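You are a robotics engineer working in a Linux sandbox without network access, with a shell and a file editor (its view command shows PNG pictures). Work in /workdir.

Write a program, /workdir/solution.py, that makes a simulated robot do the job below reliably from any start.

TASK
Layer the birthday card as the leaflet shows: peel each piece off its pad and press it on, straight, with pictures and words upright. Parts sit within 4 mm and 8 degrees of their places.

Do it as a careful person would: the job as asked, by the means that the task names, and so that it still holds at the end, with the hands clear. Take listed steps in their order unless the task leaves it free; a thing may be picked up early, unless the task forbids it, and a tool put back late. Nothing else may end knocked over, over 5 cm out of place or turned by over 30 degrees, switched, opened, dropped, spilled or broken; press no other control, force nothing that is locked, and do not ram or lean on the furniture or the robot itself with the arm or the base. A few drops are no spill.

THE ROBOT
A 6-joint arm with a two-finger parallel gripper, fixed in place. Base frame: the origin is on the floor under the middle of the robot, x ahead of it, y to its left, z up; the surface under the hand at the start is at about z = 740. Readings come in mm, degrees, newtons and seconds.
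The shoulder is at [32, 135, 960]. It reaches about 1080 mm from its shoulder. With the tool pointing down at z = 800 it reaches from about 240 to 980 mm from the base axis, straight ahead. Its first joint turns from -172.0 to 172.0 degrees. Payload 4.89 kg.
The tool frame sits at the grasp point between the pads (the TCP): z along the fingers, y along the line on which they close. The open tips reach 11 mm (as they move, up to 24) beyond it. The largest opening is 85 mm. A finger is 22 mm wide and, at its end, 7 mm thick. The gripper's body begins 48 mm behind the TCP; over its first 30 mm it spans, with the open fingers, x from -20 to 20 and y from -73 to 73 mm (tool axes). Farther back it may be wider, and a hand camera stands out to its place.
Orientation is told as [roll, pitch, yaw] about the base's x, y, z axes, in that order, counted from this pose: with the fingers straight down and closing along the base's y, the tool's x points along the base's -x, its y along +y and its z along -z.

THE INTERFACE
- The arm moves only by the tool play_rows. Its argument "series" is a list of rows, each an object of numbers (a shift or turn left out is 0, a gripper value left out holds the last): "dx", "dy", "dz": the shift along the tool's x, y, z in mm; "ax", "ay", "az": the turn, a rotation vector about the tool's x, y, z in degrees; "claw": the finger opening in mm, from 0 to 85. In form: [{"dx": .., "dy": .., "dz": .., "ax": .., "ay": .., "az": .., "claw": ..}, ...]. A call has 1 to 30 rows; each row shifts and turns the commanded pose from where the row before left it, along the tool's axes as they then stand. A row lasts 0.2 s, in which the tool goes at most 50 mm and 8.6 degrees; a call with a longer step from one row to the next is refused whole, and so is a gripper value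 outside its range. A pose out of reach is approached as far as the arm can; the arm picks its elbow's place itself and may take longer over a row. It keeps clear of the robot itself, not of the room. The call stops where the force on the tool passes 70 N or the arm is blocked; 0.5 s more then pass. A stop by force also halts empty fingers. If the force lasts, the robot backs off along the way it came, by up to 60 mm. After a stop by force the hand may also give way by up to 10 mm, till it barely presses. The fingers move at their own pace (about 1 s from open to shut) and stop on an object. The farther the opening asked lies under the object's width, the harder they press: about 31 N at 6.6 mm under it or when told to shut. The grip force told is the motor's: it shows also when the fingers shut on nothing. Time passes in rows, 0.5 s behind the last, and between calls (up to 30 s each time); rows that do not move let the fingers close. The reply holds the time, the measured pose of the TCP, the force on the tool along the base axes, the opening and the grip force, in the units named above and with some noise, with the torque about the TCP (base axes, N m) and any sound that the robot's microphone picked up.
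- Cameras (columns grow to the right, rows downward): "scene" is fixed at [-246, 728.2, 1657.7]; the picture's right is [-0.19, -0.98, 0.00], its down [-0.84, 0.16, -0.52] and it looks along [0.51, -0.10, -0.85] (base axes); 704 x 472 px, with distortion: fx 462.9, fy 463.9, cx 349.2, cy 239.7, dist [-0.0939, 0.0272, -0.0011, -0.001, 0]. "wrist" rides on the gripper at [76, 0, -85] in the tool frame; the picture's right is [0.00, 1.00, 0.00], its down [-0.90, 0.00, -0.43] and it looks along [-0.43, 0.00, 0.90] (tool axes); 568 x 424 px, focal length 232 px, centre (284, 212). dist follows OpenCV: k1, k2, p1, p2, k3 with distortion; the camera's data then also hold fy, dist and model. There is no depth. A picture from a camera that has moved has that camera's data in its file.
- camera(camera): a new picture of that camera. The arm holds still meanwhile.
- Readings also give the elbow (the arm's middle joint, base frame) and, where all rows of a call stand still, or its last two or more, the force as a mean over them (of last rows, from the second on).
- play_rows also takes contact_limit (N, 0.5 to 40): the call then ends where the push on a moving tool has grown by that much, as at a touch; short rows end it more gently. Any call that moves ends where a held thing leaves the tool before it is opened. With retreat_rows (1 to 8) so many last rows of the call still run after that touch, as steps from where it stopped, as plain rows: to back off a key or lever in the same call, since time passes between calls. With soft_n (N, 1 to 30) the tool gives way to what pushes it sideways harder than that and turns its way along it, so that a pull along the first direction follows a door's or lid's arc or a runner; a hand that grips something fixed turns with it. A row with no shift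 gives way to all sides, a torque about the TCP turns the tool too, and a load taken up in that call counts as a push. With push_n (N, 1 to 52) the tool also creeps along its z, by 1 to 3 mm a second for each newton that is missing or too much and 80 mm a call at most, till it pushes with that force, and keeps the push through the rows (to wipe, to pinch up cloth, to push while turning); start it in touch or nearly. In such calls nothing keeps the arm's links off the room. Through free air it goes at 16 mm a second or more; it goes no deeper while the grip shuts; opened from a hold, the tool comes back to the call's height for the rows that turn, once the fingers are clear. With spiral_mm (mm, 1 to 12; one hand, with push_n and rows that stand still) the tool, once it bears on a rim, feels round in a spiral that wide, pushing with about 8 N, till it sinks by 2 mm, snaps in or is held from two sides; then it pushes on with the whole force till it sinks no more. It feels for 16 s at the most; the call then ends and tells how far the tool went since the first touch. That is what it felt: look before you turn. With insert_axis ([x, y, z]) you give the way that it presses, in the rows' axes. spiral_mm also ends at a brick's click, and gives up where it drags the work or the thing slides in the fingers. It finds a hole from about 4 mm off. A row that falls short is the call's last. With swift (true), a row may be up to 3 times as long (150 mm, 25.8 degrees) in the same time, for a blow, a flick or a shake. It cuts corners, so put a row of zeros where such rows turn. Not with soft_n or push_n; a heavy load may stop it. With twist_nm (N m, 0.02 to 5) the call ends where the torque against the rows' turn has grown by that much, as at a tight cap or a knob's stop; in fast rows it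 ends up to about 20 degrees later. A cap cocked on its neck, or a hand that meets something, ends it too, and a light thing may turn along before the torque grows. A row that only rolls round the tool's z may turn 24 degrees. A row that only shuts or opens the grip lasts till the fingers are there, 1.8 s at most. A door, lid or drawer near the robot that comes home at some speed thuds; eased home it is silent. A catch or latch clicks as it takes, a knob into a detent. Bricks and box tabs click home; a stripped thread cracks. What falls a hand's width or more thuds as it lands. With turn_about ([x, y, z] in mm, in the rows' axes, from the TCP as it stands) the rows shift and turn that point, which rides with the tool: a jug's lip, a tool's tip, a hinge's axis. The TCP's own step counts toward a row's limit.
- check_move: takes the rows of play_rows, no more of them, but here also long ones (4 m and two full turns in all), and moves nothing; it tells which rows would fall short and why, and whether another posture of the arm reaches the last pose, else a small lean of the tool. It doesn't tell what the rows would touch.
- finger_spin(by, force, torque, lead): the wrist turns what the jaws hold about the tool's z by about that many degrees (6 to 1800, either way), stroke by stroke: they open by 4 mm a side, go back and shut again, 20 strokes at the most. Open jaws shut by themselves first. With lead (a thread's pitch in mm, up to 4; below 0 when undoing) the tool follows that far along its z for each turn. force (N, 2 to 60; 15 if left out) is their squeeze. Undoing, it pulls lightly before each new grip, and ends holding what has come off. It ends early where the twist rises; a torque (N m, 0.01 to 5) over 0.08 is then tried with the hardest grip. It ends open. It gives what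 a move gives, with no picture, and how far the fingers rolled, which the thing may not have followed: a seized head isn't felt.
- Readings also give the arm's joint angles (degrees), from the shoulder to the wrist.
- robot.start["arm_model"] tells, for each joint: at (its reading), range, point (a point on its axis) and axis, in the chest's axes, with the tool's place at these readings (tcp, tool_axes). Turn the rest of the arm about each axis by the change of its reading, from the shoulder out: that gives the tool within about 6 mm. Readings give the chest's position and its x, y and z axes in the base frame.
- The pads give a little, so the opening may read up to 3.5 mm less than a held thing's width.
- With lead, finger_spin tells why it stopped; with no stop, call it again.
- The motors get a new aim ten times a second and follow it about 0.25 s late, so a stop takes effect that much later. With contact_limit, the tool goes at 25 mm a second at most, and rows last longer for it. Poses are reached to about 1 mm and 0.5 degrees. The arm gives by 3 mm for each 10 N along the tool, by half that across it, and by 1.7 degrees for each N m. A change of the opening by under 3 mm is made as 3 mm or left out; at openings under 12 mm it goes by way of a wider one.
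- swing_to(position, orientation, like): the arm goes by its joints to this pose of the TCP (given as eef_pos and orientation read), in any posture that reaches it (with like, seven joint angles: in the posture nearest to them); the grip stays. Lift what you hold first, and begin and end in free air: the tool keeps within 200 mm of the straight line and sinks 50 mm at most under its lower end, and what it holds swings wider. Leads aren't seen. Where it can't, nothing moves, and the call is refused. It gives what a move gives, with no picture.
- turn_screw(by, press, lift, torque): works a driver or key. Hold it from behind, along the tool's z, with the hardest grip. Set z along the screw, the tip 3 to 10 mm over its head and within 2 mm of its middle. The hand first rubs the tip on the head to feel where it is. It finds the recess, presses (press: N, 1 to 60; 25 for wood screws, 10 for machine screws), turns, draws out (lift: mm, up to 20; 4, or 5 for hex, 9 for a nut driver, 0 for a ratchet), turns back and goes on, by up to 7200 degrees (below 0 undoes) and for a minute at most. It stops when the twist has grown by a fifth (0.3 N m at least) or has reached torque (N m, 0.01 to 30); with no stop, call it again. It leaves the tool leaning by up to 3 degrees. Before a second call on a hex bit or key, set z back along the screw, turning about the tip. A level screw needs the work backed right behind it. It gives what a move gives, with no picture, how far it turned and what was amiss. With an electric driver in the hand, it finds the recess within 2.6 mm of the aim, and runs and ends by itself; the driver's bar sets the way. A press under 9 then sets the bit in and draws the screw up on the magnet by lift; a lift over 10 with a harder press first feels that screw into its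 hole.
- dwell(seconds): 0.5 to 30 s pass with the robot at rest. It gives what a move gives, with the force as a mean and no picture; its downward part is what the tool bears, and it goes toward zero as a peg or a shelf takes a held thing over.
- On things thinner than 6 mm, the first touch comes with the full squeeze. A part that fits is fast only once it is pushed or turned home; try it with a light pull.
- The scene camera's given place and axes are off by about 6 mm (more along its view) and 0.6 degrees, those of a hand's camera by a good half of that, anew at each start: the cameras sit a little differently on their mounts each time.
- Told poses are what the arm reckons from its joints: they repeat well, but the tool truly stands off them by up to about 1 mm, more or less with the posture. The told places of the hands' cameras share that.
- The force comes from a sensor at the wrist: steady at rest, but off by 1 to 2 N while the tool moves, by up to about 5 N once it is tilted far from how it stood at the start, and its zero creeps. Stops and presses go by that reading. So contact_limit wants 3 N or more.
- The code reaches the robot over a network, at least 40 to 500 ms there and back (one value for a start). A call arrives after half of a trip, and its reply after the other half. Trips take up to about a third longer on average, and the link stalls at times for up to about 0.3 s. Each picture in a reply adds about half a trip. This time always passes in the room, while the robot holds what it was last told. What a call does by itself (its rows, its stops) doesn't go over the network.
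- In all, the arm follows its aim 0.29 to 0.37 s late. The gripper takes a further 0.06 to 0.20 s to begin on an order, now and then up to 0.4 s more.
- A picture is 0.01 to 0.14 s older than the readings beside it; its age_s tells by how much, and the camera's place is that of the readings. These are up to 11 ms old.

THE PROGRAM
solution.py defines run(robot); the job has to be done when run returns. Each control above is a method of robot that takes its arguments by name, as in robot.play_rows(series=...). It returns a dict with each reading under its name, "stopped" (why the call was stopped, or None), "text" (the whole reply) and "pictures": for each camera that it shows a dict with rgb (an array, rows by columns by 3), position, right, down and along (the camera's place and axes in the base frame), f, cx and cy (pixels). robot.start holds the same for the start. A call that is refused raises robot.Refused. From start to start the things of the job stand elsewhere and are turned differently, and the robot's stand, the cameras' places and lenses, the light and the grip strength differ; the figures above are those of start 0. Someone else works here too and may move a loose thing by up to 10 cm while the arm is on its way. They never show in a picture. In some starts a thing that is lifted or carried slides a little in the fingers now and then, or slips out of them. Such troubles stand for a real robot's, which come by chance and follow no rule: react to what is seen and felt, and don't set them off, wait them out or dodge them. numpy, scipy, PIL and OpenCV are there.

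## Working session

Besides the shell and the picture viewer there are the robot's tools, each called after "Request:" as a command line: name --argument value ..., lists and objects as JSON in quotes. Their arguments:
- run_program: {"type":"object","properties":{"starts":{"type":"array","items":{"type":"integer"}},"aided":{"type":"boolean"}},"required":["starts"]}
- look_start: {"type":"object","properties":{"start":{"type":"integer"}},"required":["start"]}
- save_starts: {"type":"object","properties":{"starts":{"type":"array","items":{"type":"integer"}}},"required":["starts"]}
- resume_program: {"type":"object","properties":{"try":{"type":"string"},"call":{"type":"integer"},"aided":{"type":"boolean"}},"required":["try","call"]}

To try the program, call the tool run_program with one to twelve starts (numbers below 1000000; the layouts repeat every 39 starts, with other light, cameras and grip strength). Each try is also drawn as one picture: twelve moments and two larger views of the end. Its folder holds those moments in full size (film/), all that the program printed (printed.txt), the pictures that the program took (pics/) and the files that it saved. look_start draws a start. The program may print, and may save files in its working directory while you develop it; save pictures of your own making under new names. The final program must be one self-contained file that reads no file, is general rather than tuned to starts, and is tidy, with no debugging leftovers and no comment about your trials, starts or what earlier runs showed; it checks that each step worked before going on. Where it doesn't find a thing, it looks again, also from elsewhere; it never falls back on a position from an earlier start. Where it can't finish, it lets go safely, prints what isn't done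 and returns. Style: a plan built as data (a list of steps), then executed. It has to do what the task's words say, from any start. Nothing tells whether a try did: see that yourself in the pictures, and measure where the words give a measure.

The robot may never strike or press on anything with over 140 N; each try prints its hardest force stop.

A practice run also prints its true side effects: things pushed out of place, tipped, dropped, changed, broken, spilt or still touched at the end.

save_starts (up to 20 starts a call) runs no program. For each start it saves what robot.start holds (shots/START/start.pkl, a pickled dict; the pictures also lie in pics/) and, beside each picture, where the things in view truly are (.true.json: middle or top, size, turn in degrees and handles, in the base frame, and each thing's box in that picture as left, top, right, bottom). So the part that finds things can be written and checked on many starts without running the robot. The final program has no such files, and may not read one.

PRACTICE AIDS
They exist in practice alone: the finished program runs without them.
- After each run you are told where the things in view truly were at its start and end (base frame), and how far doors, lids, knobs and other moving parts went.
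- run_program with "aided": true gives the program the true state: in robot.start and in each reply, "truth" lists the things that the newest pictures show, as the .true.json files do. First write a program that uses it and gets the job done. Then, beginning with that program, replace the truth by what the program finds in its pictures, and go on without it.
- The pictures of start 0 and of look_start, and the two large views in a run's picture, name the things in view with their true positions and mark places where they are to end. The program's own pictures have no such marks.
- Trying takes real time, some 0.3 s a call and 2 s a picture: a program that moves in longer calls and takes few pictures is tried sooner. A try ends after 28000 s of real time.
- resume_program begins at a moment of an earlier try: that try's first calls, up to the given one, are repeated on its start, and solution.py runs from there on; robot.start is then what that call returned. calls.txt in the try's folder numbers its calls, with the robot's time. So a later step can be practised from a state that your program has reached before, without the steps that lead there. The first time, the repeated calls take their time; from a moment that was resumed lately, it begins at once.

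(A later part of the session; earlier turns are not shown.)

```bash
cd /workdir && cat src/40_see.py
```

```text
# Pictures.

FINGER_ROW = 232
TONE_FLOOR = 12
TONE_MIX = np.float32([[1 / 3, 1 / 3, 1 / 3], [1, -1, 0], [0.5, 0.5, -1]])


class View:
    """A picture as brightness, redness and yellowness on a log scale, with its camera's data."""

    def __init__(self, picture, on_wrist):
        self.picture = picture
        self.mount, self.gain = np.zeros(6), np.ones(3)
        self.last_row = FINGER_ROW if on_wrist else picture["rgb"].shape[0] - 2
        self.tones = tones(cv2.GaussianBlur(picture["rgb"].astype(np.float32), (0, 0), 0.6))

    def camera(self):
        """The camera's place and axes, corrected by the error of its mount."""
        axes = np.array([self.picture[key] for key in ("right", "down", "along")], float).T
        place = self.picture["position"] + axes @ self.mount[:3]
        return place, axes @ turn(self.mount[3:], 1.0)

    def pixels(self, points):
        place, axes = self.camera()
        ray = (points - place) @ axes
        flat = ray[..., :2] / np.maximum(ray[..., 2:], 1.0)
        k1, k2 = self.picture.get("dist", (0.0, 0.0))[:2]
        if k1 or k2:
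            r2 = np.minimum((flat ** 2).sum(-1, keepdims=True), 1.5)
            flat = flat * (1 + k1 * r2 + k2 * r2 ** 2)
        f = self.picture["f"]
        return flat * [f, self.picture.get("fy", f)] + [self.picture["cx"], self.picture["cy"]]

    def points(self, pixels, z):
        """Where the wrist camera's rays through these pixels meet the level z."""
        place, axes = self.camera()
        flat = (pixels - [self.picture["cx"], self.picture["cy"]]) / self.picture["f"]
        rays = (spatial(flat) + UP) @ axes.T
        return place + rays * (z - place[2]) / rays[:, 2:]

    def sample(self, points):
        """The tones at points of the room, and which of those points are in clear view."""
        pixels = self.pixels(points).astype(np.float32)
        seen = (pixels >= 1).all(-1) & (pixels <= [self.tones.shape[1] - 2, self.last_row]).all(-1)
        rows = np.resize(pixels, (-(-seen.size // 4096), 4096, 2))
        found = cv2.remap(self.tones, rows, None, cv2.INTER_LINEAR, borderMode=cv2.BORDER_REPLICATE)
        return found.reshape(-1, 3)[:seen.size].reshape(*seen.shape, 3), seen

    def balance(self, card):
        """Finds the gain of each colour, going by the green of the board."""
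        points = lattice(*np.divide(BOARD_SIZE, 2) - 10, 6.0) + BOARD_MIDDLE
        found, seen = self.sample(card.world(points[~within(points, PLATE_SIZE)]) + BOARD_TOP * UP)
        found = found[seen]
        if len(found) > 30:
            greener = found[found[:, 1] <= np.percentile(found[:, 1], 70)]
            logs = np.linalg.solve(TONE_MIX, np.median(greener, axis=0))
            self.gain = (np.exp(logs) - TONE_FLOOR) / BOARD_GREEN

    def washes_out(self, kind):
        """Whether the picture is too bright to tell a pale piece from the card."""
        colour = self.gain * kind.colour
        return not kind.marks and colour.min() > 190 and colour.max() > 245


def tones(rgb):
    return np.log(np.asarray(rgb, np.float32) + TONE_FLOOR) @ TONE_MIX.T


def board_drawing(points):
    """The tones of the bare board at flat points about the card's middle."""
    drawing = np.empty((*points.shape[:-1], 3), np.float32)
    drawing[:] = tones(TABLE_GREY)
    for middle, size, colour in ((BOARD_MIDDLE, BOARD_SIZE, BOARD_GREEN),
                                 (0.0, PLATE_SIZE, BLACK), (0.0, CARD_SIZE, WHITE)):
        drawing[within(points - middle, size)] = tones(colour)
    return drawing


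def find_board(view):
    """The card's rough pose, from the best match of the whole board anywhere in reach, or None."""
    step, level = 8.0, TABLE_Z - TABLE_TOP
    room, patch = spatial(lattice(1500, 1500, step)) + level * UP, lattice(500, 500, step)
    image, seen = view.sample(room)
    seen, margin = seen.astype(np.float32), len(patch) // 2
    best, found = 0.4, None

    def total(values, kernel):
        return cv2.matchTemplate(values, kernel, cv2.TM_CCORR)

    for yaw in np.arange(-180.0, 180.0, 5.0):
        points = patch @ turn(UP, yaw)[:2, :2]
        mask = within(points - BOARD_MIDDLE, np.add(BOARD_SIZE, 64)).astype(np.float32)
        drawing = board_drawing(points)
        count, score = np.maximum(total(seen, mask), 1.0), 0.0
        for channel in (0, 1):
            a, b = image[..., channel], drawing[..., channel]
            sum_a, sum_b = total(a * seen, mask), total(seen, b * mask)
            spread_a = total(a * a * seen, mask) - sum_a ** 2 / count
            spread_b = total(seen, b * b * mask) - sum_b ** 2 / count
            shared = total(a * seen, b * mask) - sum_a * sum_b / count
            score += shared / np.sqrt(np.maximum(spread_a, 2.0) * np.maximum(spread_b, 2.0)) / 2
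        score *= np.minimum(1.0, count / (0.6 * mask.sum()))
        row, column = np.unravel_index(score.argmax(), score.shape)
        if score[row, column] > best:
            best, found = score[row, column], Pose(room[row + margin, column + margin], yaw)
    DEBUG['board'] = best  # DEV
    return found


def card_edges(view, card, span):
    """Where white steps to dark within span of the card's rim: pixels, rim points and normals."""
    points, normals = rim(box(*CARD_SIZE), 160)
    step = 0.25
    ways = np.arange(-span - 2.5, span + 2.5, step)
    found, seen = view.sample(card.world(points[:, None] + normals[:, None] * ways[:, None]))
    taps = np.arange(-10, 11)
    kernel = -np.sign(taps) * np.exp(-(taps / 6.0) ** 2)
    fall = cv2.filter2D(np.exp(found[..., 0]), -1, kernel[None] / kernel[:10].sum())
    fall = fall[:, 10:-10] * seen[:, :-20] * seen[:, 20:]
    peak = fall.argmax(1)
    clear = (fall.max(1) > 35) & (peak > 0) & (peak < fall.shape[1] - 1)
    edges = card.world(points + normals * ways[10 + peak, None])
    return view.pixels(edges[clear]), points[clear], normals[clear]


def edge_gaps(view, card, edges):
    """How far the edges seen lie outside the card's rim; a side that faces the camera adds to it."""
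    pixels, points, normals = edges
    eye = card.local(view.camera()[0])
    facing = np.maximum(((eye[:2] - points) * normals).sum(1), 0) / eye[2]
    gaps = ((card.local(view.points(pixels, card.at[2]))[:, :2] - points) * normals).sum(1)
    return gaps + facing * PLATE_TOP / 2


def fit_card(views, card, spans=(4.0, 1.5), doubts=(5.0, 5.0, 3.0)):
    """The card's pose from its edges near where they are expected, or None.

    doubts tells how far x, y and the turn may be off. With seven more, for the height and for the
    shift and tilt of the camera's mount, those are fitted too, and the views keep that mount.
    """
    mount, x = views[0].mount, np.zeros(len(doubts))

    def moved(x):
        x = np.r_[x, np.zeros(10 - len(x))]
        for view in views:
            view.mount = mount + x[4:]
        return Pose(card.at + x[[0, 1, 3]], card.yaw + x[2])

    def gaps(x):
        pose = moved(x)
        return np.concatenate([edge_gaps(view, pose, seen) for view, seen in zip(views, edges)])

    for span in spans:
        edges = [card_edges(view, moved(x), span) for view in views]
        x = least_squares(lambda x: np.r_[gaps(x), x / doubts], x,
                          loss="soft_l1", f_scale=0.2 * span).x
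    sound = np.abs(gaps(x)) < 0.6 * spans[-1]
    DEBUG['card'] = (len(sound), sound.sum(), np.std(gaps(x)[sound]) if sound.any() else 0)  # DEV
    return moved(x) if sound.sum() >= max(25 * len(views), 0.8 * len(sound)) else None


def features(view, points, kind, step):
    """Per pixel: the likeness to each of a kind's colours, then two numbers for an edge's way."""
    image, seen = view.sample(points)
    soft, layers = cv2.GaussianBlur(image, (0, 0), max(0.3, 0.6 / step)), []
    for colour in (kind.colour, *(colour for _, colour in kind.marks)):
        tone = tones(np.minimum(view.gain * colour, 255))
        slack = [0.45, 0.05, 0.07] + np.array([0, 0.2, 0.3]) * np.hypot(*tones(colour)[1:])
        layers.append(np.exp(-0.5 * (((soft - tone) / slack) ** 2).sum(-1)))
    sharp = cv2.GaussianBlur(image * np.float32([1, 2, 1.5]), (0, 0), 0.8)
    gy, gx = np.gradient(sharp, axis=(0, 1))
    slope = gx + 1j * gy
    strongest = cv2.dilate((np.abs(slope) ** 2).sum(-1), np.ones((5, 5)))
    way = (slope ** 2).sum(-1) / (strongest + 0.02 ** 2)
    layers += [cv2.GaussianBlur(part, (0, 0), 0.7) for part in (way.real, way.imag)]
    return [(layer * seen).astype(np.float32) for layer in layers]


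def stencil(kind, yaw, step):
    """The weights that features have for a piece turned by yaw."""
    half = int((kind.radius + 4) / step) + 1
    spin = turn(UP, yaw)[:2, :2].T
    regions = np.zeros((2 * half + 1, 2 * half + 1), np.uint8)
    shapes = (kind.outline, *(shape for shape, _ in kind.marks))
    for index, shape in enumerate(shapes):
        corners = np.round((shape @ spin / step + half) * 16).astype(np.int32)
        cv2.fillPoly(regions, [corners], index + 1, shift=4)
    inside = regions > 0
    around = cv2.dilate(regions, np.ones((2 * round(3 / step) + 1,) * 2)).astype(bool) & ~inside
    layers = [0.55 * (regions == index + 1) / inside.sum() for index in range(len(shapes))]
    layers[0] -= 0.25 * around / around.sum()
    points, normals = rim(kind.outline, 400)
    columns, rows = np.round(points @ spin / step + half).astype(int).T
    way = (normals @ spin @ [1, 1j]) ** 2
    for weights in (way.real, way.imag):
        layers.append(np.zeros(regions.shape))
        np.add.at(layers[-1], (rows, columns), 0.65 * weights / len(points))
    return [layer.astype(np.float32) for layer in layers]


def match(view, kind, near, span, yaws, step, taken=()):
    """The score and pose of a kind's best match within span of a pose, away from taken places."""
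    half = int((kind.radius + 4) / step) + 1
    points = near.world(lattice(*np.add(span, half * step), step))
    layers = features(view, points, kind, step)
    points = points[half:-half, half:-half]
    free = np.ones(points.shape[:2], bool)
    for place in taken:
        free &= np.linalg.norm((points - place)[..., :2], axis=-1) > 0.65 * kind.size.max()
    best = (0.0, near)
    for yaw in yaws:
        score = free * sum(cv2.matchTemplate(layer, weights, cv2.TM_CCORR)
                           for layer, weights in zip(layers, stencil(kind, yaw, step)))
        peak = np.unravel_index(score.argmax(), score.shape)
        if score[peak] > best[0]:
            best = (float(score[peak]), Pose(points[peak], near.yaw + yaw, near.tilt))
    return best


def spot(view, kind, near, span, swing=180.0, taken=()):
    """Matches a kind coarsely, turned by up to swing either way, and then finely.

    A match right at the expected pose wins unless another is clearly better.
    """
    def yaws(limit, step):
        notch = np.degrees(step / kind.radius)
        count = int(min(limit, kind.symmetry / 2) / notch)
        return notch * np.arange(-count, count + 1)

    def refined(pose):
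        return match(view, kind, pose, (2.5, 2.5), yaws(np.degrees(2.6 / kind.radius), 0.5), 0.5, taken)

    expected = refined(near)
    other = refined(match(view, kind, near, span, yaws(swing, 2.5), 1.5, taken)[1])
    lead = min(0.05, 0.01 * distance(other[1].at, expected[1].at))
    return other if other[0] > expected[0] + lead else expected
```

```bash
cd /workdir && cat src/50_arm.py src/70_plan.py src/90_dev.py src/91_test.py
```

```text
# The arm.

FINGERS_DOWN = np.diag([-1.0, 1.0, -1.0])
CAMERA_IN_TOOL = np.array([76.0, 0.0, -86.0])
FINGER_WIDTH, FINGER_THICKNESS = 22.0, 7.0
SURE_REACH = 800.0
TOUCH_FORCE, PRESS_FORCE, GIVE_PER_NEWTON = 5.0, 9.0, 0.42


def tip_reach(opening):
    """How far the fingertips stand beyond the TCP; they swing on links as they open."""
    return np.sqrt(57.15 ** 2 - (opening / 2 - 6) ** 2) - 33.5


class Arm:
    """Moves the tool in base coordinates; at and axes follow the pose that is commanded."""

    def __init__(self, robot):
        self.robot, self.reading, self.holding = robot, robot.start, False
        self.at, self.axes = self.measured()

    def measured(self):
        spin = Rotation.from_euler("xyz", self.reading["orientation"], degrees=True)
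        return np.array(self.reading["eef_pos"], float), spin.as_matrix() @ FINGERS_DOWN

    def rows(self, at, axes, step, twist):
        spin = Rotation.from_matrix(self.axes.T @ axes).as_rotvec(degrees=True)
        count = int(max(np.linalg.norm(at - self.at) / step, np.linalg.norm(spin) / twist)) + 1
        shifts = [(at - self.at) @ self.axes @ turn(spin, i / count) for i in range(count)]
        return [dict(zip(("dx", "dy", "dz", "ax", "ay", "az"), (np.r_[shift, spin] / count).tolist()))
                for shift in shifts]

    def reaches(self, at, axes):
        """Whether the arm reaches a pose with a little to spare."""
        if np.hypot(*at[:2]) < SURE_REACH:
            return True
        rows = self.rows(at * [1.012, 1.012, 1.0], axes, 2000.0, 360.0)
        return "would fall short" not in self.robot.check_move(series=rows)

    def move(self, at, axes=None, step=40.0, claw=None, rest=0, limit=None):
        """Goes straight to a pose. Returns whether a touch of limit newtons ended the way early."""
        at, axes = np.array(at, float), self.axes if axes is None else axes
        options = {} if limit is None else {"contact_limit": limit}
        for _ in range(3):
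            rows = self.rows(at, axes, step, 8.0) + [{"dz": 0.0}] * rest
            if claw is not None:
                rows = [{**row, "claw": float(claw)} for row in rows]
            for first in range(0, len(rows), 30):
                self.reading = self.robot.play_rows(series=rows[first:first + 30], **options)
                if self.reading["stopped"]:
                    break
            why, (real_at, real_axes) = self.reading["stopped"], self.measured()
            if why: DEBUG['log']('stop', why[:60], real_at)  # DEV
            if not why:
                self.at, self.axes = at, axes
                if abs(self.push()) < 2.5:
                    lag = Rotation.from_matrix(axes.T @ real_axes).as_rotvec(degrees=True)
                    self.at, self.axes = (at + real_at) / 2, axes @ turn(lag, 0.3)
                return False
            if limit is not None and "left the tool" not in why:
                way = at - self.at
                self.at = self.at + way * (way @ (real_at - self.at)) / max(way @ way, 1e-6)
                return True
            self.at, self.axes = real_at, real_axes
            if "left the tool" not in why:
                break
            if self.holding:
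                self.holding = False
                raise Trouble("it slipped out of the fingers")
        raise Trouble(f"the arm was stopped: {why}")

    def lift(self, by, **options):
        return self.move(self.at + by * UP, **options)

    def settle(self, at):
        """Makes up for what the tool still lacks of a place in free air."""
        for _ in range(3):
            lack = at - self.measured()[0]
            if not 0.5 < np.linalg.norm(lack) < 4.0:
                return
            aim = self.at + lack
            self.move(aim, rest=1)
            self.at = aim

    def feel(self, level):
        """Sinks to a touch that is due at this height of the TCP. Returns how far above it that was."""
        before = np.inf
        for _ in range(5):
            touched = self.move([*self.at[:2], level - 7.0], step=1.0, limit=TOUCH_FORCE)
            height = self.measured()[0][2]
            if not touched or height < level + 1.0 or before - height < 0.5:
                break
            before = height
        return height - level

    def push(self):
        return self.reading.get("mean force", self.reading["contact_force"])[2]

    def press(self, at):
        """Comes down on what should be felt at this place and pushes on it. Returns where it was felt."""
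        if distance(at, self.at) > 2:
            self.move([*at[:2], self.at[2]], step=10.0)
        self.move(at + 4 * UP, step=3.0, rest=3)
        idle = self.push()
        self.settle(np.r_[at[:2], self.measured()[0][2]])
        early = self.feel(at[2])
        if abs(early) > 2.6:
            raise Trouble("it doesn't lie at the height of its layer")
        lack = PRESS_FORCE
        for _ in range(4):
            self.lift(-lack * GIVE_PER_NEWTON, step=1.0, rest=5)
            lack = PRESS_FORCE - (self.push() - idle)
            if lack < 2.0:
                DEBUG['log']('press', early, self.push() - idle, self.reading['opening'])  # DEV
                return at + early * UP
        raise Trouble("it gave way under the press")

    def slide_off(self, touch, way):
        """Ends a press sideways, just clear of the touch, so that nothing is lifted by the fingertips."""
        self.move([*self.at[:2], touch[2] + 1.6], step=1.5, rest=1)
        lack = touch[2] + 0.8 - self.measured()[0][2]
        if lack > 0:
            self.lift(lack + 0.5, rest=1)
        self.move(self.at + 4.0 * way + 0.3 * UP, step=1.0)

    def rub(self, touch, way):
        """Brings back what clings to the fingertips, and rubs it off where it was pressed."""
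        self.move([*touch[:2], self.at[2]], step=10.0)
        self.move(touch + 3 * UP, step=3.0)
        for side, height in ((0, -2), (1.5, -2), (-1.5, -2), (0.5, -2), (0, 4)):
            self.move(touch + side * way + height * UP, step=1.0)

    def claw(self, *openings):
        for _ in range(2):
            self.reading = self.robot.play_rows(series=[{"claw": float(gap)} for gap in openings])
            if not self.reading["stopped"]:
                return
            self.at, self.axes = self.measured()

    def grips(self):
        return self.reading["grasp_force"] > 4.0 and self.reading["opening"] > 3.0


# The plan.

TRIES = 6


@dataclass(frozen=True)
class Step:
    """An action of the job; one on a part is left out if the part is already at the stage it serves."""
    action: Callable
    part: Part = None
    serves: Stage = Stage.DONE


def make_plan(job):
    def laying(part):
        return [Step(action, part, Stage.LAID)
                for action in (Job.locate, Job.peel, Job.carry, Job.lower, Job.release)]

    def fixing(part):
        return [Step(Job.press, part), Step(Job.confirm, part)]

    plan = [Step(Job.find_card), Step(Job.calibrate), Step(Job.survey)]
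    for part in job.parts:
        plan += laying(part) + fixing(part)
    for part in filter(job.topmost, job.parts):
        plan += fixing(part)
    return plan


def execute(job, plan):
    """Takes the steps in order. After one that fails, the steps of its part begin again."""
    index, failures = 0, Counter()
    while index < len(plan):
        step, part = plan[index], plan[index].part
        index += 1
        if part and part.stage >= step.serves:
            continue
        try:
            DEBUG['step'](job, step)  # DEV
            step.action(job, *([part] if part else []))
        except (Trouble, job.robot.Refused) as trouble:
            print(f"{step.action.__name__} failed on {part or 'the kit'}: {trouble}")
            DEBUG['log']('fail', trouble)  # DEV
            if part:
                part.stage = Stage.LOOSE
            failures[part] += 1
            if failures[part] == TRIES:
                return
            job.let_go()
            index = [other.part for other in plan].index(part)


def run(robot):
    job = Job(robot)
    DEBUG['job'] = job  # DEV
    try:
        execute(job, make_plan(job))
        job.withdraw()
    except (Trouble, robot.Refused) as trouble:
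        print(f"The hand could not get clear: {trouble}")
    left = [str(part) for part in job.parts if part.stage < Stage.DONE]
    print("Not done: " + "; ".join(left) if left else "The card is finished.")


# ---- dev hooks (never in the final file)
import pickle, re, time
_run = run
class Proxy:
    def __init__(s, r): s.r = r; s.start = r.start; s.Refused = r.Refused; s.truth = r.start.get('truth'); s.n = 0; s.tag = ''; s.hook = None
    def check_move(s, **k): return s.r.check_move(**k)
    def play_rows(s, **k):
        r = s.hook(s, k) if s.hook else None
        r = r or s.r.play_rows(**k); s.truth = r.get('truth') or s.truth; return r
    def camera(s, camera):
        r = s.r.camera(camera=camera); s.truth = r.get('truth'); j = DEBUG['job']
        pickle.dump(dict(pic=r['pictures'][camera], truth=s.truth, mount=j.mount, card=j.card and (j.card.at, j.card.yaw), last={k: v for k, v in j.arm.reading.items() if k not in ('pictures', 'truth')}), open(f'{s.n:03d}_{s.tag}.pkl', 'wb')); s.n += 1
        return r
def fmt(x):
    if isinstance(x, (float, np.floating)): return '%.2f' % x if abs(x) < 1 else '%.1f' % x
    if isinstance(x, (list, tuple, np.ndarray)): return '[' + ' '.join(fmt(y) for y in x) + ']'
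    return str(x)
def log(*a):
    t = ' '.join(fmt(x) for x in a); open('log.txt', 'a').write(t + '\n')
    if str(a[0]).isupper(): print(DEBUG['robot'].tag, t)
def true_of(part, at):
    T = [t for t in DEBUG['robot'].truth or [] if part.kind.name.split()[0] in t['name']]
    return min(T, key=lambda t: distance(t['centre'], at)) if T else None
def seen(tag, job, part, score, pose):
    t = true_of(part, pose.at); p = job.place(part)
    log(tag, 'pic', DEBUG['robot'].n - 1, score, 'vs place', p.local(pose.at), wrap(pose.yaw - p.yaw), *(('vs truth', (pose.at - t['centre']) @ job.card.axes, wrap(pose.yaw - t['yaw']), 'tilt', t['tilt']) if t else ()))
def step(job, st):
    r = DEBUG['robot']; r.tag = st.action.__name__ + ('_%d' % job.parts.index(st.part) if st.part else ''); log('--', r.tag, st.part or '', job.arm.reading['t'], 'cpu', time.process_time())
    if 'inject' in globals(): inject(job, st)
def run(robot):
    DEBUG.update(robot=Proxy(robot), log=log, seen=seen, step=step)
    if 'before' in globals(): before()
    _run(DEBUG['robot'])
    if 'after' in globals(): after(DEBUG['job'])
TILT = True
def report(job, tag):
    r = DEBUG['robot']; r.tag = tag; job.look(job.card.at, job.card.yaw + 90, 200, 70)
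    T = r.truth; c = [t for t in T if 'blank' in t['name']][0]; C = Pose(np.array(c['centre']), c['yaw']); out = []; worst = [0, 0]
    for p in job.parts:
        t = true_of(p, C.world(p.place))
        if not t: out.append((str(p), None)); continue
        e = distance(t['centre'], C.world(p.place)); y = abs(wrap(t['yaw'] - c['yaw'])); z = t['foot_top_z'][0] - c['foot_top_z'][1] - p.place[2] + p.kind.face
        worst = [max(worst[0], e), max(worst[1], y)]
        if e > 3 or y > 5 or t['tilt'] > 2 or abs(z) > 1.1: out.append((str(p), e, y, t['tilt'], z))
    log('END', 'worst', worst, 'card tilt', c['tilt'], out)
def after(job):
    r = DEBUG['robot']; a = job.arm
    if not r.truth: return
    report(job, 'end')
    if not TILT or any(p.stage < 2 for p in job.parts): return
    def rel():
        c = [t for t in r.truth if 'blank' in t['name']][0]
        return c['tilt'], sum(1 for t in r.truth if t['name'].split()[-1] not in ('board', 'leaflet', 'blank')), [t['name'] for t in r.truth if t['name'].split()[-1] not in ('board', 'leaflet') and abs(t['tilt'] - c['tilt']) > 3]
    at = job.parts[2].pose.at + (tip_reach(56) - 3.2) * UP; R = job.card.axes @ FINGERS_DOWN
    job.travel(at + 30 * UP, R, claw=62); a.move(at, step=3, rest=1); a.settle(at); a.claw(59, 53)
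    a.lift(5, step=2); a.lift(150, step=15); r.tag = 'up'; job.view()
    a.move(a.at, turn(job.card.axes[:, 0], 75) @ a.axes, rest=8); log('TILT', *rel())
```

```bash
cd /workdir && cat src/60_job.py
```

```text
# The job.

FOUND, CONFIRMED = 0.5, 0.42
CARRY_HEIGHT = 24.0
SQUEEZE, RELEASE_GAP, PRESS_OPENING = 3.0, 5.0, 5.0
LAID_WITHIN, KEPT_WITHIN = (2.5, 5.0), (3.3, 6.5)


class Stage(IntEnum):
    LOOSE = 0
    LAID = 1
    DONE = 2


@dataclass(eq=False)
class Part:
    """One piece: its place on the card, where it is now, and where its pad stands."""
    kind: Kind
    place: np.ndarray
    pose: Pose = None
    pad: Pose = None
    stage: Stage = Stage.LOOSE

    def __str__(self):
        return f"the {self.kind.name} for ({self.place[0]:.0f}, {self.place[1]:.0f})"


@dataclass(frozen=True)
class Hold:
    """The tool's pose in a piece's own frame, the piece's width there and the opening to get at it."""
    at: np.ndarray
    axes: np.ndarray
    width: float
    opening: float

    def tool(self, at, axes):
        return at + axes @ self.at, axes @ self.axes

    def tips(self, at, axes, opening):
        """Points that the fingertips sweep between this opening and the piece."""
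        gaps = np.linspace(self.width + 2, opening + 2 * FINGER_THICKNESS, 5)
        points = [(x, side * gap / 2, tip_reach(self.width)) for side in (-1, 1) for gap in gaps
                  for x in np.linspace(-0.5, 0.5, 5) * FINGER_WIDTH]
        tool_at, tool_axes = self.tool(at, axes)
        return tool_at + np.array(points) @ tool_axes.T


def holds(kind):
    """Ways to hold a kind of piece, the plainest first. Leaning the tool extends the arm's reach."""
    slides = (0.0, 0.25, -0.25) if len(kind.outline) == 4 else (0.0,)
    leans = (0, 8, -8, 16, -16, 24, -24, 32, -32)
    for lean, room, slide, grip, flip in product(leans, (12.0, 6.0), slides, kind.grips, (0, 180)):
        ahead = turn(UP, grip.turn)[:, 0]
        axes = turn(UP, grip.turn + flip) @ turn([0, 1, 0], lean) @ FINGERS_DOWN
        depth = kind.depth - 0.4 * FINGER_WIDTH * np.sin(np.radians(abs(lean)))
        tips = ahead * (grip.shift + slide * abs(ahead[:2] @ kind.size)) - (kind.face + depth) * UP
        yield Hold(tips - axes[:, 2] * tip_reach(grip.width), axes, grip.width, grip.width + room)


class Job:
    """What is known about the kit, and the steps that a plan is made of."""

    def __init__(self, robot):
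        self.robot, self.arm = robot, Arm(robot)
        self.parts = [Part(kind, np.array([x, y, level + kind.face])) for kind, x, y, level in LEAFLET]
        self.mount = np.zeros(6)
        self.card = self.hold = None

    # What lies where.

    def place(self, part):
        return Pose(self.card.world(part.place), self.card.yaw)

    def twins(self, part):
        return [other.pose.at for other in self.parts
                if other is not part and other.kind is part.kind and other.pose]

    def ground(self, points, part):
        """The height of whatever lies under these points, leaving out one part."""
        local = self.card.local(points)
        level = np.where(within(local - spatial(BOARD_MIDDLE), BOARD_SIZE), BOARD_TOP, TABLE_TOP)
        level[within(local, PLATE_SIZE)] = PLATE_TOP
        for size in (CARD_SIZE, *STOP_SPANS):
            level[within(local, size)] = 0.0
        level += self.card.at[2]
        for other in self.parts:
            kind, blocks = other.kind, []
            if other.pad:
                blocks.append((other.pad, PAD_SHARE * kind.size, self.card.at[2] + PAD_TOP))
            if other.pose and other is not part:
                blocks.append((other.pose, kind.size, other.pose.at[2] - kind.face + kind.height))
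            for pose, size, top in blocks:
                level = np.maximum(level, top * within(pose.local(points), size))
        return level

    def resting(self, part, pose):
        """The pose of a part that has sunk from this one as low as its ground lets it."""
        points = part.kind.cover()
        ground = self.ground(Pose(pose.at, pose.yaw).world(points), part)
        *rise, level = linprog(UP, -(spatial(points) + UP), -ground, bounds=(None, None)).x
        slope = np.hypot(*rise) + 1e-9
        tilt = np.array([rise[1], -rise[0], 0.0]) / slope * np.degrees(np.arcsin(min(slope, 0.6)))
        return Pose(np.r_[pose.at[:2], level + part.kind.face], pose.yaw, tuple(tilt))

    def on_card(self, part):
        return within(self.card.local(part.pose.world(part.kind.cover())), CARD_SIZE).any()

    def topmost(self, part):
        """Whether no other part goes on top of this one."""
        return not any(other.place[2] > part.place[2] and distance(other.place, part.place) < 10
                       for other in self.parts)

    def fits(self, part, pose, tolerance):
        place = self.place(part)
        return distance(pose.at, place.at) <= tolerance[0] and abs(wrap(pose.yaw - place.yaw)) <= tolerance[1]

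    # Moving and looking.

    def wrist_turn(self, axes):
        """How far a tool's axes are turned from the middle of the wrist's range over this board."""
        ahead = -axes[:, 0] @ self.card.axes
        return abs(np.degrees(np.arctan2(ahead[0], ahead[1])))

    def travel(self, at, axes, **options):
        """Goes to a pose above the kit; a long turn passes through the middle of the wrist's range."""
        if self.card and axes[:, 0] @ self.arm.axes[:, 0] < -0.5:
            self.arm.move((at + self.arm.at) / 2, turn(UP, self.card.yaw + 90) @ FINGERS_DOWN, **options)
        self.arm.move(at, axes, rest=1, **options)

    def above(self, at, axes, opening):
        """The point over this one at which the fingertips clear the kit."""
        return np.r_[at[:2], self.card.at[2] + CARRY_HEIGHT + tip_reach(opening) + 40 * abs(axes[2, 1])]

    def rise(self):
        """Goes straight up until the fingertips clear the kit."""
        clear = self.above(self.arm.at, self.arm.axes, self.arm.reading["opening"])
        if clear[2] > self.arm.at[2] + 1.0:
            self.arm.move(clear, step=5.0, rest=1)

    def view(self, camera="wrist"):
        view = View(self.robot.camera(camera=camera)["pictures"][camera], camera == "wrist")
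        if camera == "wrist":
            view.mount = self.mount
        if self.card:
            view.balance(self.card)
        return view

    def look(self, point, yaw, height, claw=None):
        """A wrist picture of a point from this far above it; the tool leans if it is out of reach."""
        sideways = np.cross(point, UP) / np.hypot(*point[:2])
        for lean in (0, 10, 20, 30, 40):
            axes = turn(sideways, lean) @ turn(UP, yaw) @ FINGERS_DOWN
            at = point - axes @ (CAMERA_IN_TOOL + [-0.17 * height, 0, height])
            if self.arm.reaches(at, axes):
                self.travel(at, axes, claw=claw)
                return self.view()
        raise Trouble("the camera can't be brought over it")

    def between_fingers(self, view, part, near, shade):
        """Matches a part that shows between the fingers, which shade it."""
        view = copy(view)
        view.last_row, view.gain = view.tones.shape[0] - 2, view.gain * shade
        return spot(view, part.kind, near, (20, 20), 25)

    def in_hand(self):
        """Where the held piece is, going by the hold."""
        at, axes = self.arm.measured()
        axes = axes @ self.hold.axes.T
        return Pose(at - axes @ self.hold.at, np.degrees(np.arctan2(axes[1, 0], axes[0, 0])))

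    def follow_card(self, view):
        """Updates the card's pose within its play. Returns whether it was there."""
        card = fit_card([view], self.card)
        DEBUG['log']('card', DEBUG['card'], card and self.card.local(card.at))  # DEV
        self.card = card or self.card
        return card is not None

    def card_guesses(self):
        """Where the card may be: where it was, then what the cameras show from about the start."""
        yield self.card
        yield find_board(self.view("scene"))
        start = np.r_[self.robot.start["eef_pos"][:2], TABLE_Z + 360]
        for bearing in (0, 25, 50):
            spin = turn(UP, bearing * np.sign(start[0] - start[1]))
            self.travel(spin @ start, spin @ FINGERS_DOWN)
            yield find_board(self.view("scene"))
            yield find_board(self.view())

    def sightings(self, part, views):
        """The best match of a part in each view, the likeliest first."""
        found = []
        for view in views:
            level = self.card.at[2] + PAD_TOP + part.kind.face
            middle = view.points(np.array([[view.picture["cx"], 0.6 * FINGER_ROW]]), level)[0]
            height = view.camera()[0][2] - level
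            found.append(spot(view, part.kind, Pose(middle, self.card.yaw),
                              (0.8 * height, 0.48 * height), taken=self.twins(part)))
        DEBUG['log']('sight', part.kind.name, [(s, self.card.local(p.at)[:2], wrap(p.yaw - self.card.yaw)) for s, p in found])  # DEV
        return [pose for score, pose in sorted(found, key=lambda item: -item[0]) if score > 0.3]

    def board_views(self, stations, height):
        return [self.look(self.card.world(np.add(BOARD_MIDDLE, station)), self.card.yaw + 90, height, 85)
                for station in stations]

    def guesses(self, part):
        """Where a part may be: where it was last, then what ever wider searches turn up."""
        if part.pose:
            yield part.pose
        self.find_card()
        if part.pose:
            yield part.pose
        yield from self.sightings(part, self.board_views([(-230, -10), (0, -10), (230, -10)], 300))
        stations = [(x, y) for y in (-120, 70) for x in (-300, -100, 100, 300)]
        yield from self.sightings(part, self.board_views(stations, 240))[:4]

    # The steps.

    def find_card(self):
        """Finds the board and its card. If they have been moved, all that lies on them went along."""
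        for guess in filter(None, self.card_guesses()):
            view = self.look(guess.world([0, 35]), guess.yaw + 90, 380)
            rough = find_board(view)
            if rough and self.card:
                rough = Pose(np.r_[rough.at[:2], self.card.at[2]], rough.yaw)
            card = rough and fit_card([view], rough, (24, 12, 6), (30, 30, 10))
            if card:
                break
        else:
            raise Trouble("the card is nowhere to be seen")
        old, self.card = self.card, card
        if old and (distance(old.at, card.at) > 3 or abs(wrap(card.yaw - old.yaw)) > 2):
            for part in self.parts:
                part.pose, part.pad = (
                    pose and Pose(card.world(old.local(pose.at)), pose.yaw + card.yaw - old.yaw)
                    for pose in (part.pose, part.pad))

    def calibrate(self):
        """Finds how the wrist camera sits, from views of the card and a touch on it."""
        views = [self.look(self.card.world(aim), self.card.yaw + yaw, height) for aim, yaw, height in
                 (((0, 0), 180, 230), ((70, 0), 90, 180), ((-70, 0), 90, 180), ((0, 0), 0, 230))]
        mount_doubts = (10, 10, 20, 1, 1, 0.5)
        card = fit_card(views, self.card, (24, 12, 5, 2), (30, 30, 10, 10, *mount_doubts))
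        if not card:
            raise Trouble("the views of the card don't agree")
        touch = card.at + tip_reach(30) * UP
        self.travel(touch + 25 * UP, card.axes @ FINGERS_DOWN, claw=30)
        self.arm.move(touch + 8 * UP, step=6.0)
        felt = Pose(card.at + self.arm.feel(touch[2]) * UP, card.yaw)
        self.rise()
        DEBUG['log']('level', card.at, felt.at[2], views[0].mount)  # DEV
        card = fit_card(views, felt, (3, 1.5), (5, 5, 3, 0.02, *mount_doubts))
        if not card:
            raise Trouble("the card's height as felt doesn't agree with its views")
        self.card, self.mount = card, views[0].mount

    def survey(self):
        """Finds the pieces on their pads; of like pieces, the nearest to the card goes first."""
        views = self.board_views([(230, -10), (0, -10), (-230, -10)], 300)
        for kind in dict.fromkeys(part.kind for part in self.parts):
            parts = [part for part in self.parts if part.kind is kind]
            for part in parts:
                part.pose = next(iter(self.sightings(part, views)), None)
            poses = sorted((part.pose for part in parts),
                           key=lambda pose: distance(pose.at, self.card.at) if pose else np.inf)
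            for part, pose in zip(parts, poses):
                part.pose = part.pad = pose

    def locate(self, part):
        """Finds a part in a picture taken from straight above it."""
        kind = part.kind
        for guess in self.guesses(part):
            for yaw in (kind.grips[0].turn, 90 - kind.grips[0].turn):
                guess = self.resting(part, guess)
                view = self.look(guess.at, self.card.yaw + yaw, 170, 70)
                score, pose = self.make_out(view, part, guess)
                DEBUG['seen']('locate', self, part, score, pose)  # DEV
                if score < CONFIRMED:
                    break
                if score > FOUND and distance(pose.at, guess.at) < 15:
                    return self.note(part, pose)
                guess = pose
        raise Trouble("it is nowhere to be seen")

    def make_out(self, view, part, guess):
        """Matches a part near a guess, and again at the height and tilt that it must have there."""
        taken = self.twins(part)
        score, pose = spot(view, part.kind, Pose(guess.at, guess.yaw), (70, 70), taken=taken)
        for _ in range(3):
            rest = self.resting(part, pose)
            if np.allclose(rest.at, pose.at, atol=0.7) and np.allclose(rest.tilt, pose.tilt, atol=3):
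                break
            at = view.points(view.pixels(pose.at[None]), rest.at[2])[0]
            score, pose = spot(view, part.kind, replace(rest, at=at), (9, 9), taken=taken)
        return score, pose

    def note(self, part, pose):
        """Records where a part lies. Finished parts that it may have struck are to be pressed again."""
        part.pose = pose
        if part.pad and distance(pose.at, part.pad.at) < 4 and abs(wrap(pose.yaw - part.pad.yaw)) < 6:
            part.pad = pose
        if not self.on_card(part):
            return
        self.over_card(part)
        if self.fits(part, pose, LAID_WITHIN) and abs(pose.at[2] - self.place(part).at[2]) < 1:
            part.stage = Stage.LAID
        for other in filter(self.topmost, self.parts):
            reach = part.kind.radius + other.kind.radius + FINGER_WIDTH
            if other.stage == Stage.DONE and distance(other.pose.at, pose.at) < reach:
                other.stage = Stage.LAID

    def choose_hold(self, part):
        """The plainest hold in reach that has room for the fingers, else the one with most room."""
        at, axes = part.pose.at, part.pose.axes
        best, refused, spare = None, [], part.kind.depth + 0.6
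        for hold in holds(part.kind):
            tool_at, tool_axes = hold.tool(at, axes)
            if max(self.wrist_turn(tool_axes), self.wrist_turn(self.card.axes @ hold.axes)) > 115:
                continue
            tips = hold.tips(at, axes, hold.opening)
            lack = max(0.0, (self.ground(tips, part) + 0.3 - tips[:, 2]).max())
            if (best and lack > best[0] - 0.2) or any(np.allclose(hold.axes, a) for a in refused):
                continue
            if not self.arm.reaches(self.above(tool_at, tool_axes, hold.width), tool_axes):
                refused.append(hold.axes)
                continue
            best = lack, replace(hold, at=hold.at + lack * UP)
            if lack <= spare:
                break
        DEBUG['log']('hold', best and (best[0], best[1].at, best[1].width, best[1].opening), 'tilt', np.degrees(np.arccos(min(1, axes[2, 2]))))  # DEV
        if not best or best[0] > spare + 1.5:
            raise Trouble("the fingers can't get at it")
        return best[1]

    def peel(self, part):
        """Takes a part by its edges and lifts it off what it lies on."""
        arm = self.arm
        self.hold = hold = self.choose_hold(part)
        at, axes = hold.tool(part.pose.at, part.pose.axes)
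        self.travel(self.above(at, axes, hold.width), axes, claw=hold.opening)
        arm.move(at + (part.kind.height + part.kind.depth + 3) * UP, step=8.0)
        if all(arm.move(at, step=2.5, limit=TOUCH_FORCE + 1) for _ in range(2)):
            if arm.measured()[0][2] > at[2] + part.kind.depth + 1.2:
                raise Trouble("a finger came down on something")
        else:
            arm.settle(at)
        arm.claw(hold.width + 3, hold.width - SQUEEZE)
        if not arm.grips():
            arm.claw(hold.width - 2 * SQUEEZE)
        DEBUG['log']('grip', arm.reading['opening'], arm.reading['grasp_force'], arm.measured()[0] - at)  # DEV
        if not arm.grips() or abs(arm.reading["opening"] - hold.width) > 5:
            raise Trouble("the fingers didn't close on it")
        if self.on_card(part):
            self.work_loose(part)
        arm.holding = True
        self.rise()
        if not arm.grips():
            raise Trouble("it stayed behind")

    def work_loose(self, part):
        """Slides a gripped part to where there is most room, since its glue may have taken."""
        arm, pose = self.arm, part.pose
        points = np.r_[pose.world(part.kind.cover()) - part.kind.face * UP,
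                       self.hold.tips(pose.at, pose.axes, self.hold.width)]

        def overlap(way):
            return sum(np.maximum(self.ground(points + far * way, part) - points[:, 2] - 1, 0).sum()
                       for far in (4, 8, 12))

        way = min((turn(UP, self.card.yaw + angle)[:, 0] for angle in (90, 270, 0, 180)), key=overlap)
        arm.move(arm.at + 7 * way + 0.4 * UP, step=1.0)
        part.pose = replace(pose, at=pose.at + 7 * way)
        arm.lift(6, step=2.0, rest=1)
        card = fit_card([self.view()], self.card, (8.0, 1.5), (5.0, 5.0, 3.0, 20.0))
        DEBUG['log']('loose', way @ self.card.axes, card and self.card.local(card.at))  # DEV
        if card and card.at[2] > self.card.at[2] + 3:
            arm.lift(-6, step=2.0)
            raise Trouble("it sticks to the card")

    def hover(self, part):
        """Brings the held part over its place and takes a picture."""
        at, axes = self.hold.tool(self.place(part).at, self.card.axes)
        try:
            self.travel(self.above(at, axes, self.hold.width), axes, step=20.0)
        finally:
            part.pose = self.in_hand()
        if not self.arm.grips():
            raise Trouble("it slipped out of the fingers")
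        return self.view()

    def carry(self, part):
        """Brings the held part over its place, and looks how it sits in the fingers."""
        view = self.hover(part)
        if not self.follow_card(view):
            self.over_card(part)
            view = self.hover(part)
        score, pose = self.between_fingers(view, part, part.pose, 0.68)
        DEBUG['seen']('hand', self, part, score, pose)  # DEV
        slid = distance(pose.at, part.pose.at) > 1.5 or abs(wrap(pose.yaw - part.pose.yaw)) > 3
        if score > CONFIRMED and slid:
            DEBUG['log']('SLID', part.pose.local(pose.at), pose.yaw - part.pose.yaw)  # DEV
            at, axes = self.arm.measured()
            self.hold = replace(self.hold, at=pose.local(at), axes=pose.axes.T @ axes)

    def lower(self, part):
        """Sinks until the part or the fingertips touch down."""
        arm, hold, place = self.arm, self.hold, self.place(part)
        at, axes = hold.tool(place.at, place.axes)
        tips = hold.tips(place.at, place.axes, hold.width)
        at = at + max(0.0, (self.ground(tips, part) - tips[:, 2]).max()) * UP
        if distance(at, arm.at) > 3:
            self.travel(self.above(at, axes, hold.width), axes)
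        part.pose = place
        arm.move(at + 5 * UP, axes, step=5.0, rest=1)
        arm.settle(np.r_[at[:2], arm.measured()[0][2]])
        arm.feel(at[2])
        DEBUG['log']('lower', arm.measured()[0] - at)  # DEV
        if not arm.grips():
            raise Trouble("it slipped out of the fingers")

    def release(self, part):
        """Lets go, backs off and looks that the part lies in its place, not on a finger."""
        arm, hold, down = self.arm, self.hold, self.arm.measured()[0]
        arm.holding = False
        for _ in range(5):
            arm.claw(hold.width + RELEASE_GAP)
            self.rise()
            view = self.view()
            self.follow_card(view)
            score, pose = self.between_fingers(view, part, self.place(part), 0.85)
            DEBUG['seen']('laid', self, part, score, pose)  # DEV
            if score > CONFIRMED and self.fits(part, pose, LAID_WITHIN):
                part.pose = pose
                return
            held_score, held = self.between_fingers(view, part, self.in_hand(), 0.68)
            if held_score < max(score, 0.35) or distance(held.at, self.in_hand().at) > 7:
                return self.check(part, LAID_WITHIN)
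            DEBUG['log']('CLING', held_score)  # DEV
            arm.move(down + UP, step=4.0)
            arm.claw(hold.width - SQUEEZE)
        raise Trouble("it clings to a finger")

    def press(self, part):
        """Presses a part on with the fingertips, until it is seen to stay put as they leave it."""
        arm, kind, axes = self.arm, part.kind, self.card.axes @ FINGERS_DOWN
        self.travel(self.above(part.pose.at, axes, PRESS_OPENING), axes, claw=PRESS_OPENING + 12)
        arm.claw(PRESS_OPENING)
        for _ in range(5):
            aside = self.card.axes[:, 0]
            touch = arm.press(part.pose.at + (kind.height - kind.face + tip_reach(PRESS_OPENING)) * UP)
            arm.slide_off(touch, aside)
            self.rise()
            arm.move(arm.at + aside * kind.size[0] / 2, step=10.0, rest=1)
            view = self.view()
            self.follow_card(view)
            score, pose = self.between_fingers(view, part, part.pose, 0.9)
            DEBUG['seen']('pressed', self, part, score, pose)  # DEV
            shift = distance(pose.at, part.pose.at) if score > CONFIRMED else np.inf
            if shift < 1.8 or view.washes_out(kind):
                return
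            DEBUG['log']('MOVED', shift, score)  # DEV
            if shift < 7:
                part.pose = pose
            else:
                arm.rub(touch, aside)
        raise Trouble("it doesn't stay down")

    def over_card(self, part):
        """A view of a part's place with an end of the card; the card is sought anew if it is gone."""
        x, y, level = part.place
        for height in (max(150, 3.3 * part.kind.radius), 230):
            aim = [x or min(0.0, 0.46 * height - 98), y, level]
            view = self.look(self.card.world(aim), self.card.yaw + part.kind.grips[0].turn, height,
                             None if self.arm.holding else 70)
            if self.follow_card(view):
                return view
            self.find_card()
        raise Trouble("the card's edges don't show")

    def check(self, part, tolerance):
        """Looks from above that a part lies in its place."""
        kind, view = part.kind, self.over_card(part)
        score, pose = spot(view, kind, self.place(part), (20, 20), taken=self.twins(part))
        DEBUG['seen']('check', self, part, score, pose)  # DEV
        if score > CONFIRMED and self.fits(part, pose, tolerance):
            part.pose = pose
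        elif not view.washes_out(kind):
            raise Trouble("it doesn't lie in its place")

    def confirm(self, part):
        """Marks a part as done if it still lies in its place after the press."""
        self.check(part, KEPT_WITHIN)
        part.stage = Stage.DONE

    def let_go(self):
        """Sets down what the fingers may hold and lifts them clear of the kit."""
        arm, raised = self.arm, self.arm.holding
        arm.holding = False
        if arm.grips():
            if raised:
                arm.feel(self.card.at[2] + TABLE_TOP + tip_reach(arm.reading["opening"]))
            arm.claw(min(85.0, arm.reading["opening"] + RELEASE_GAP + 2))
        if self.card:
            self.rise()

    def withdraw(self):
        self.let_go()
        self.arm.move([*self.arm.at[:2], max(self.arm.at[2], TABLE_Z + 200)])
```

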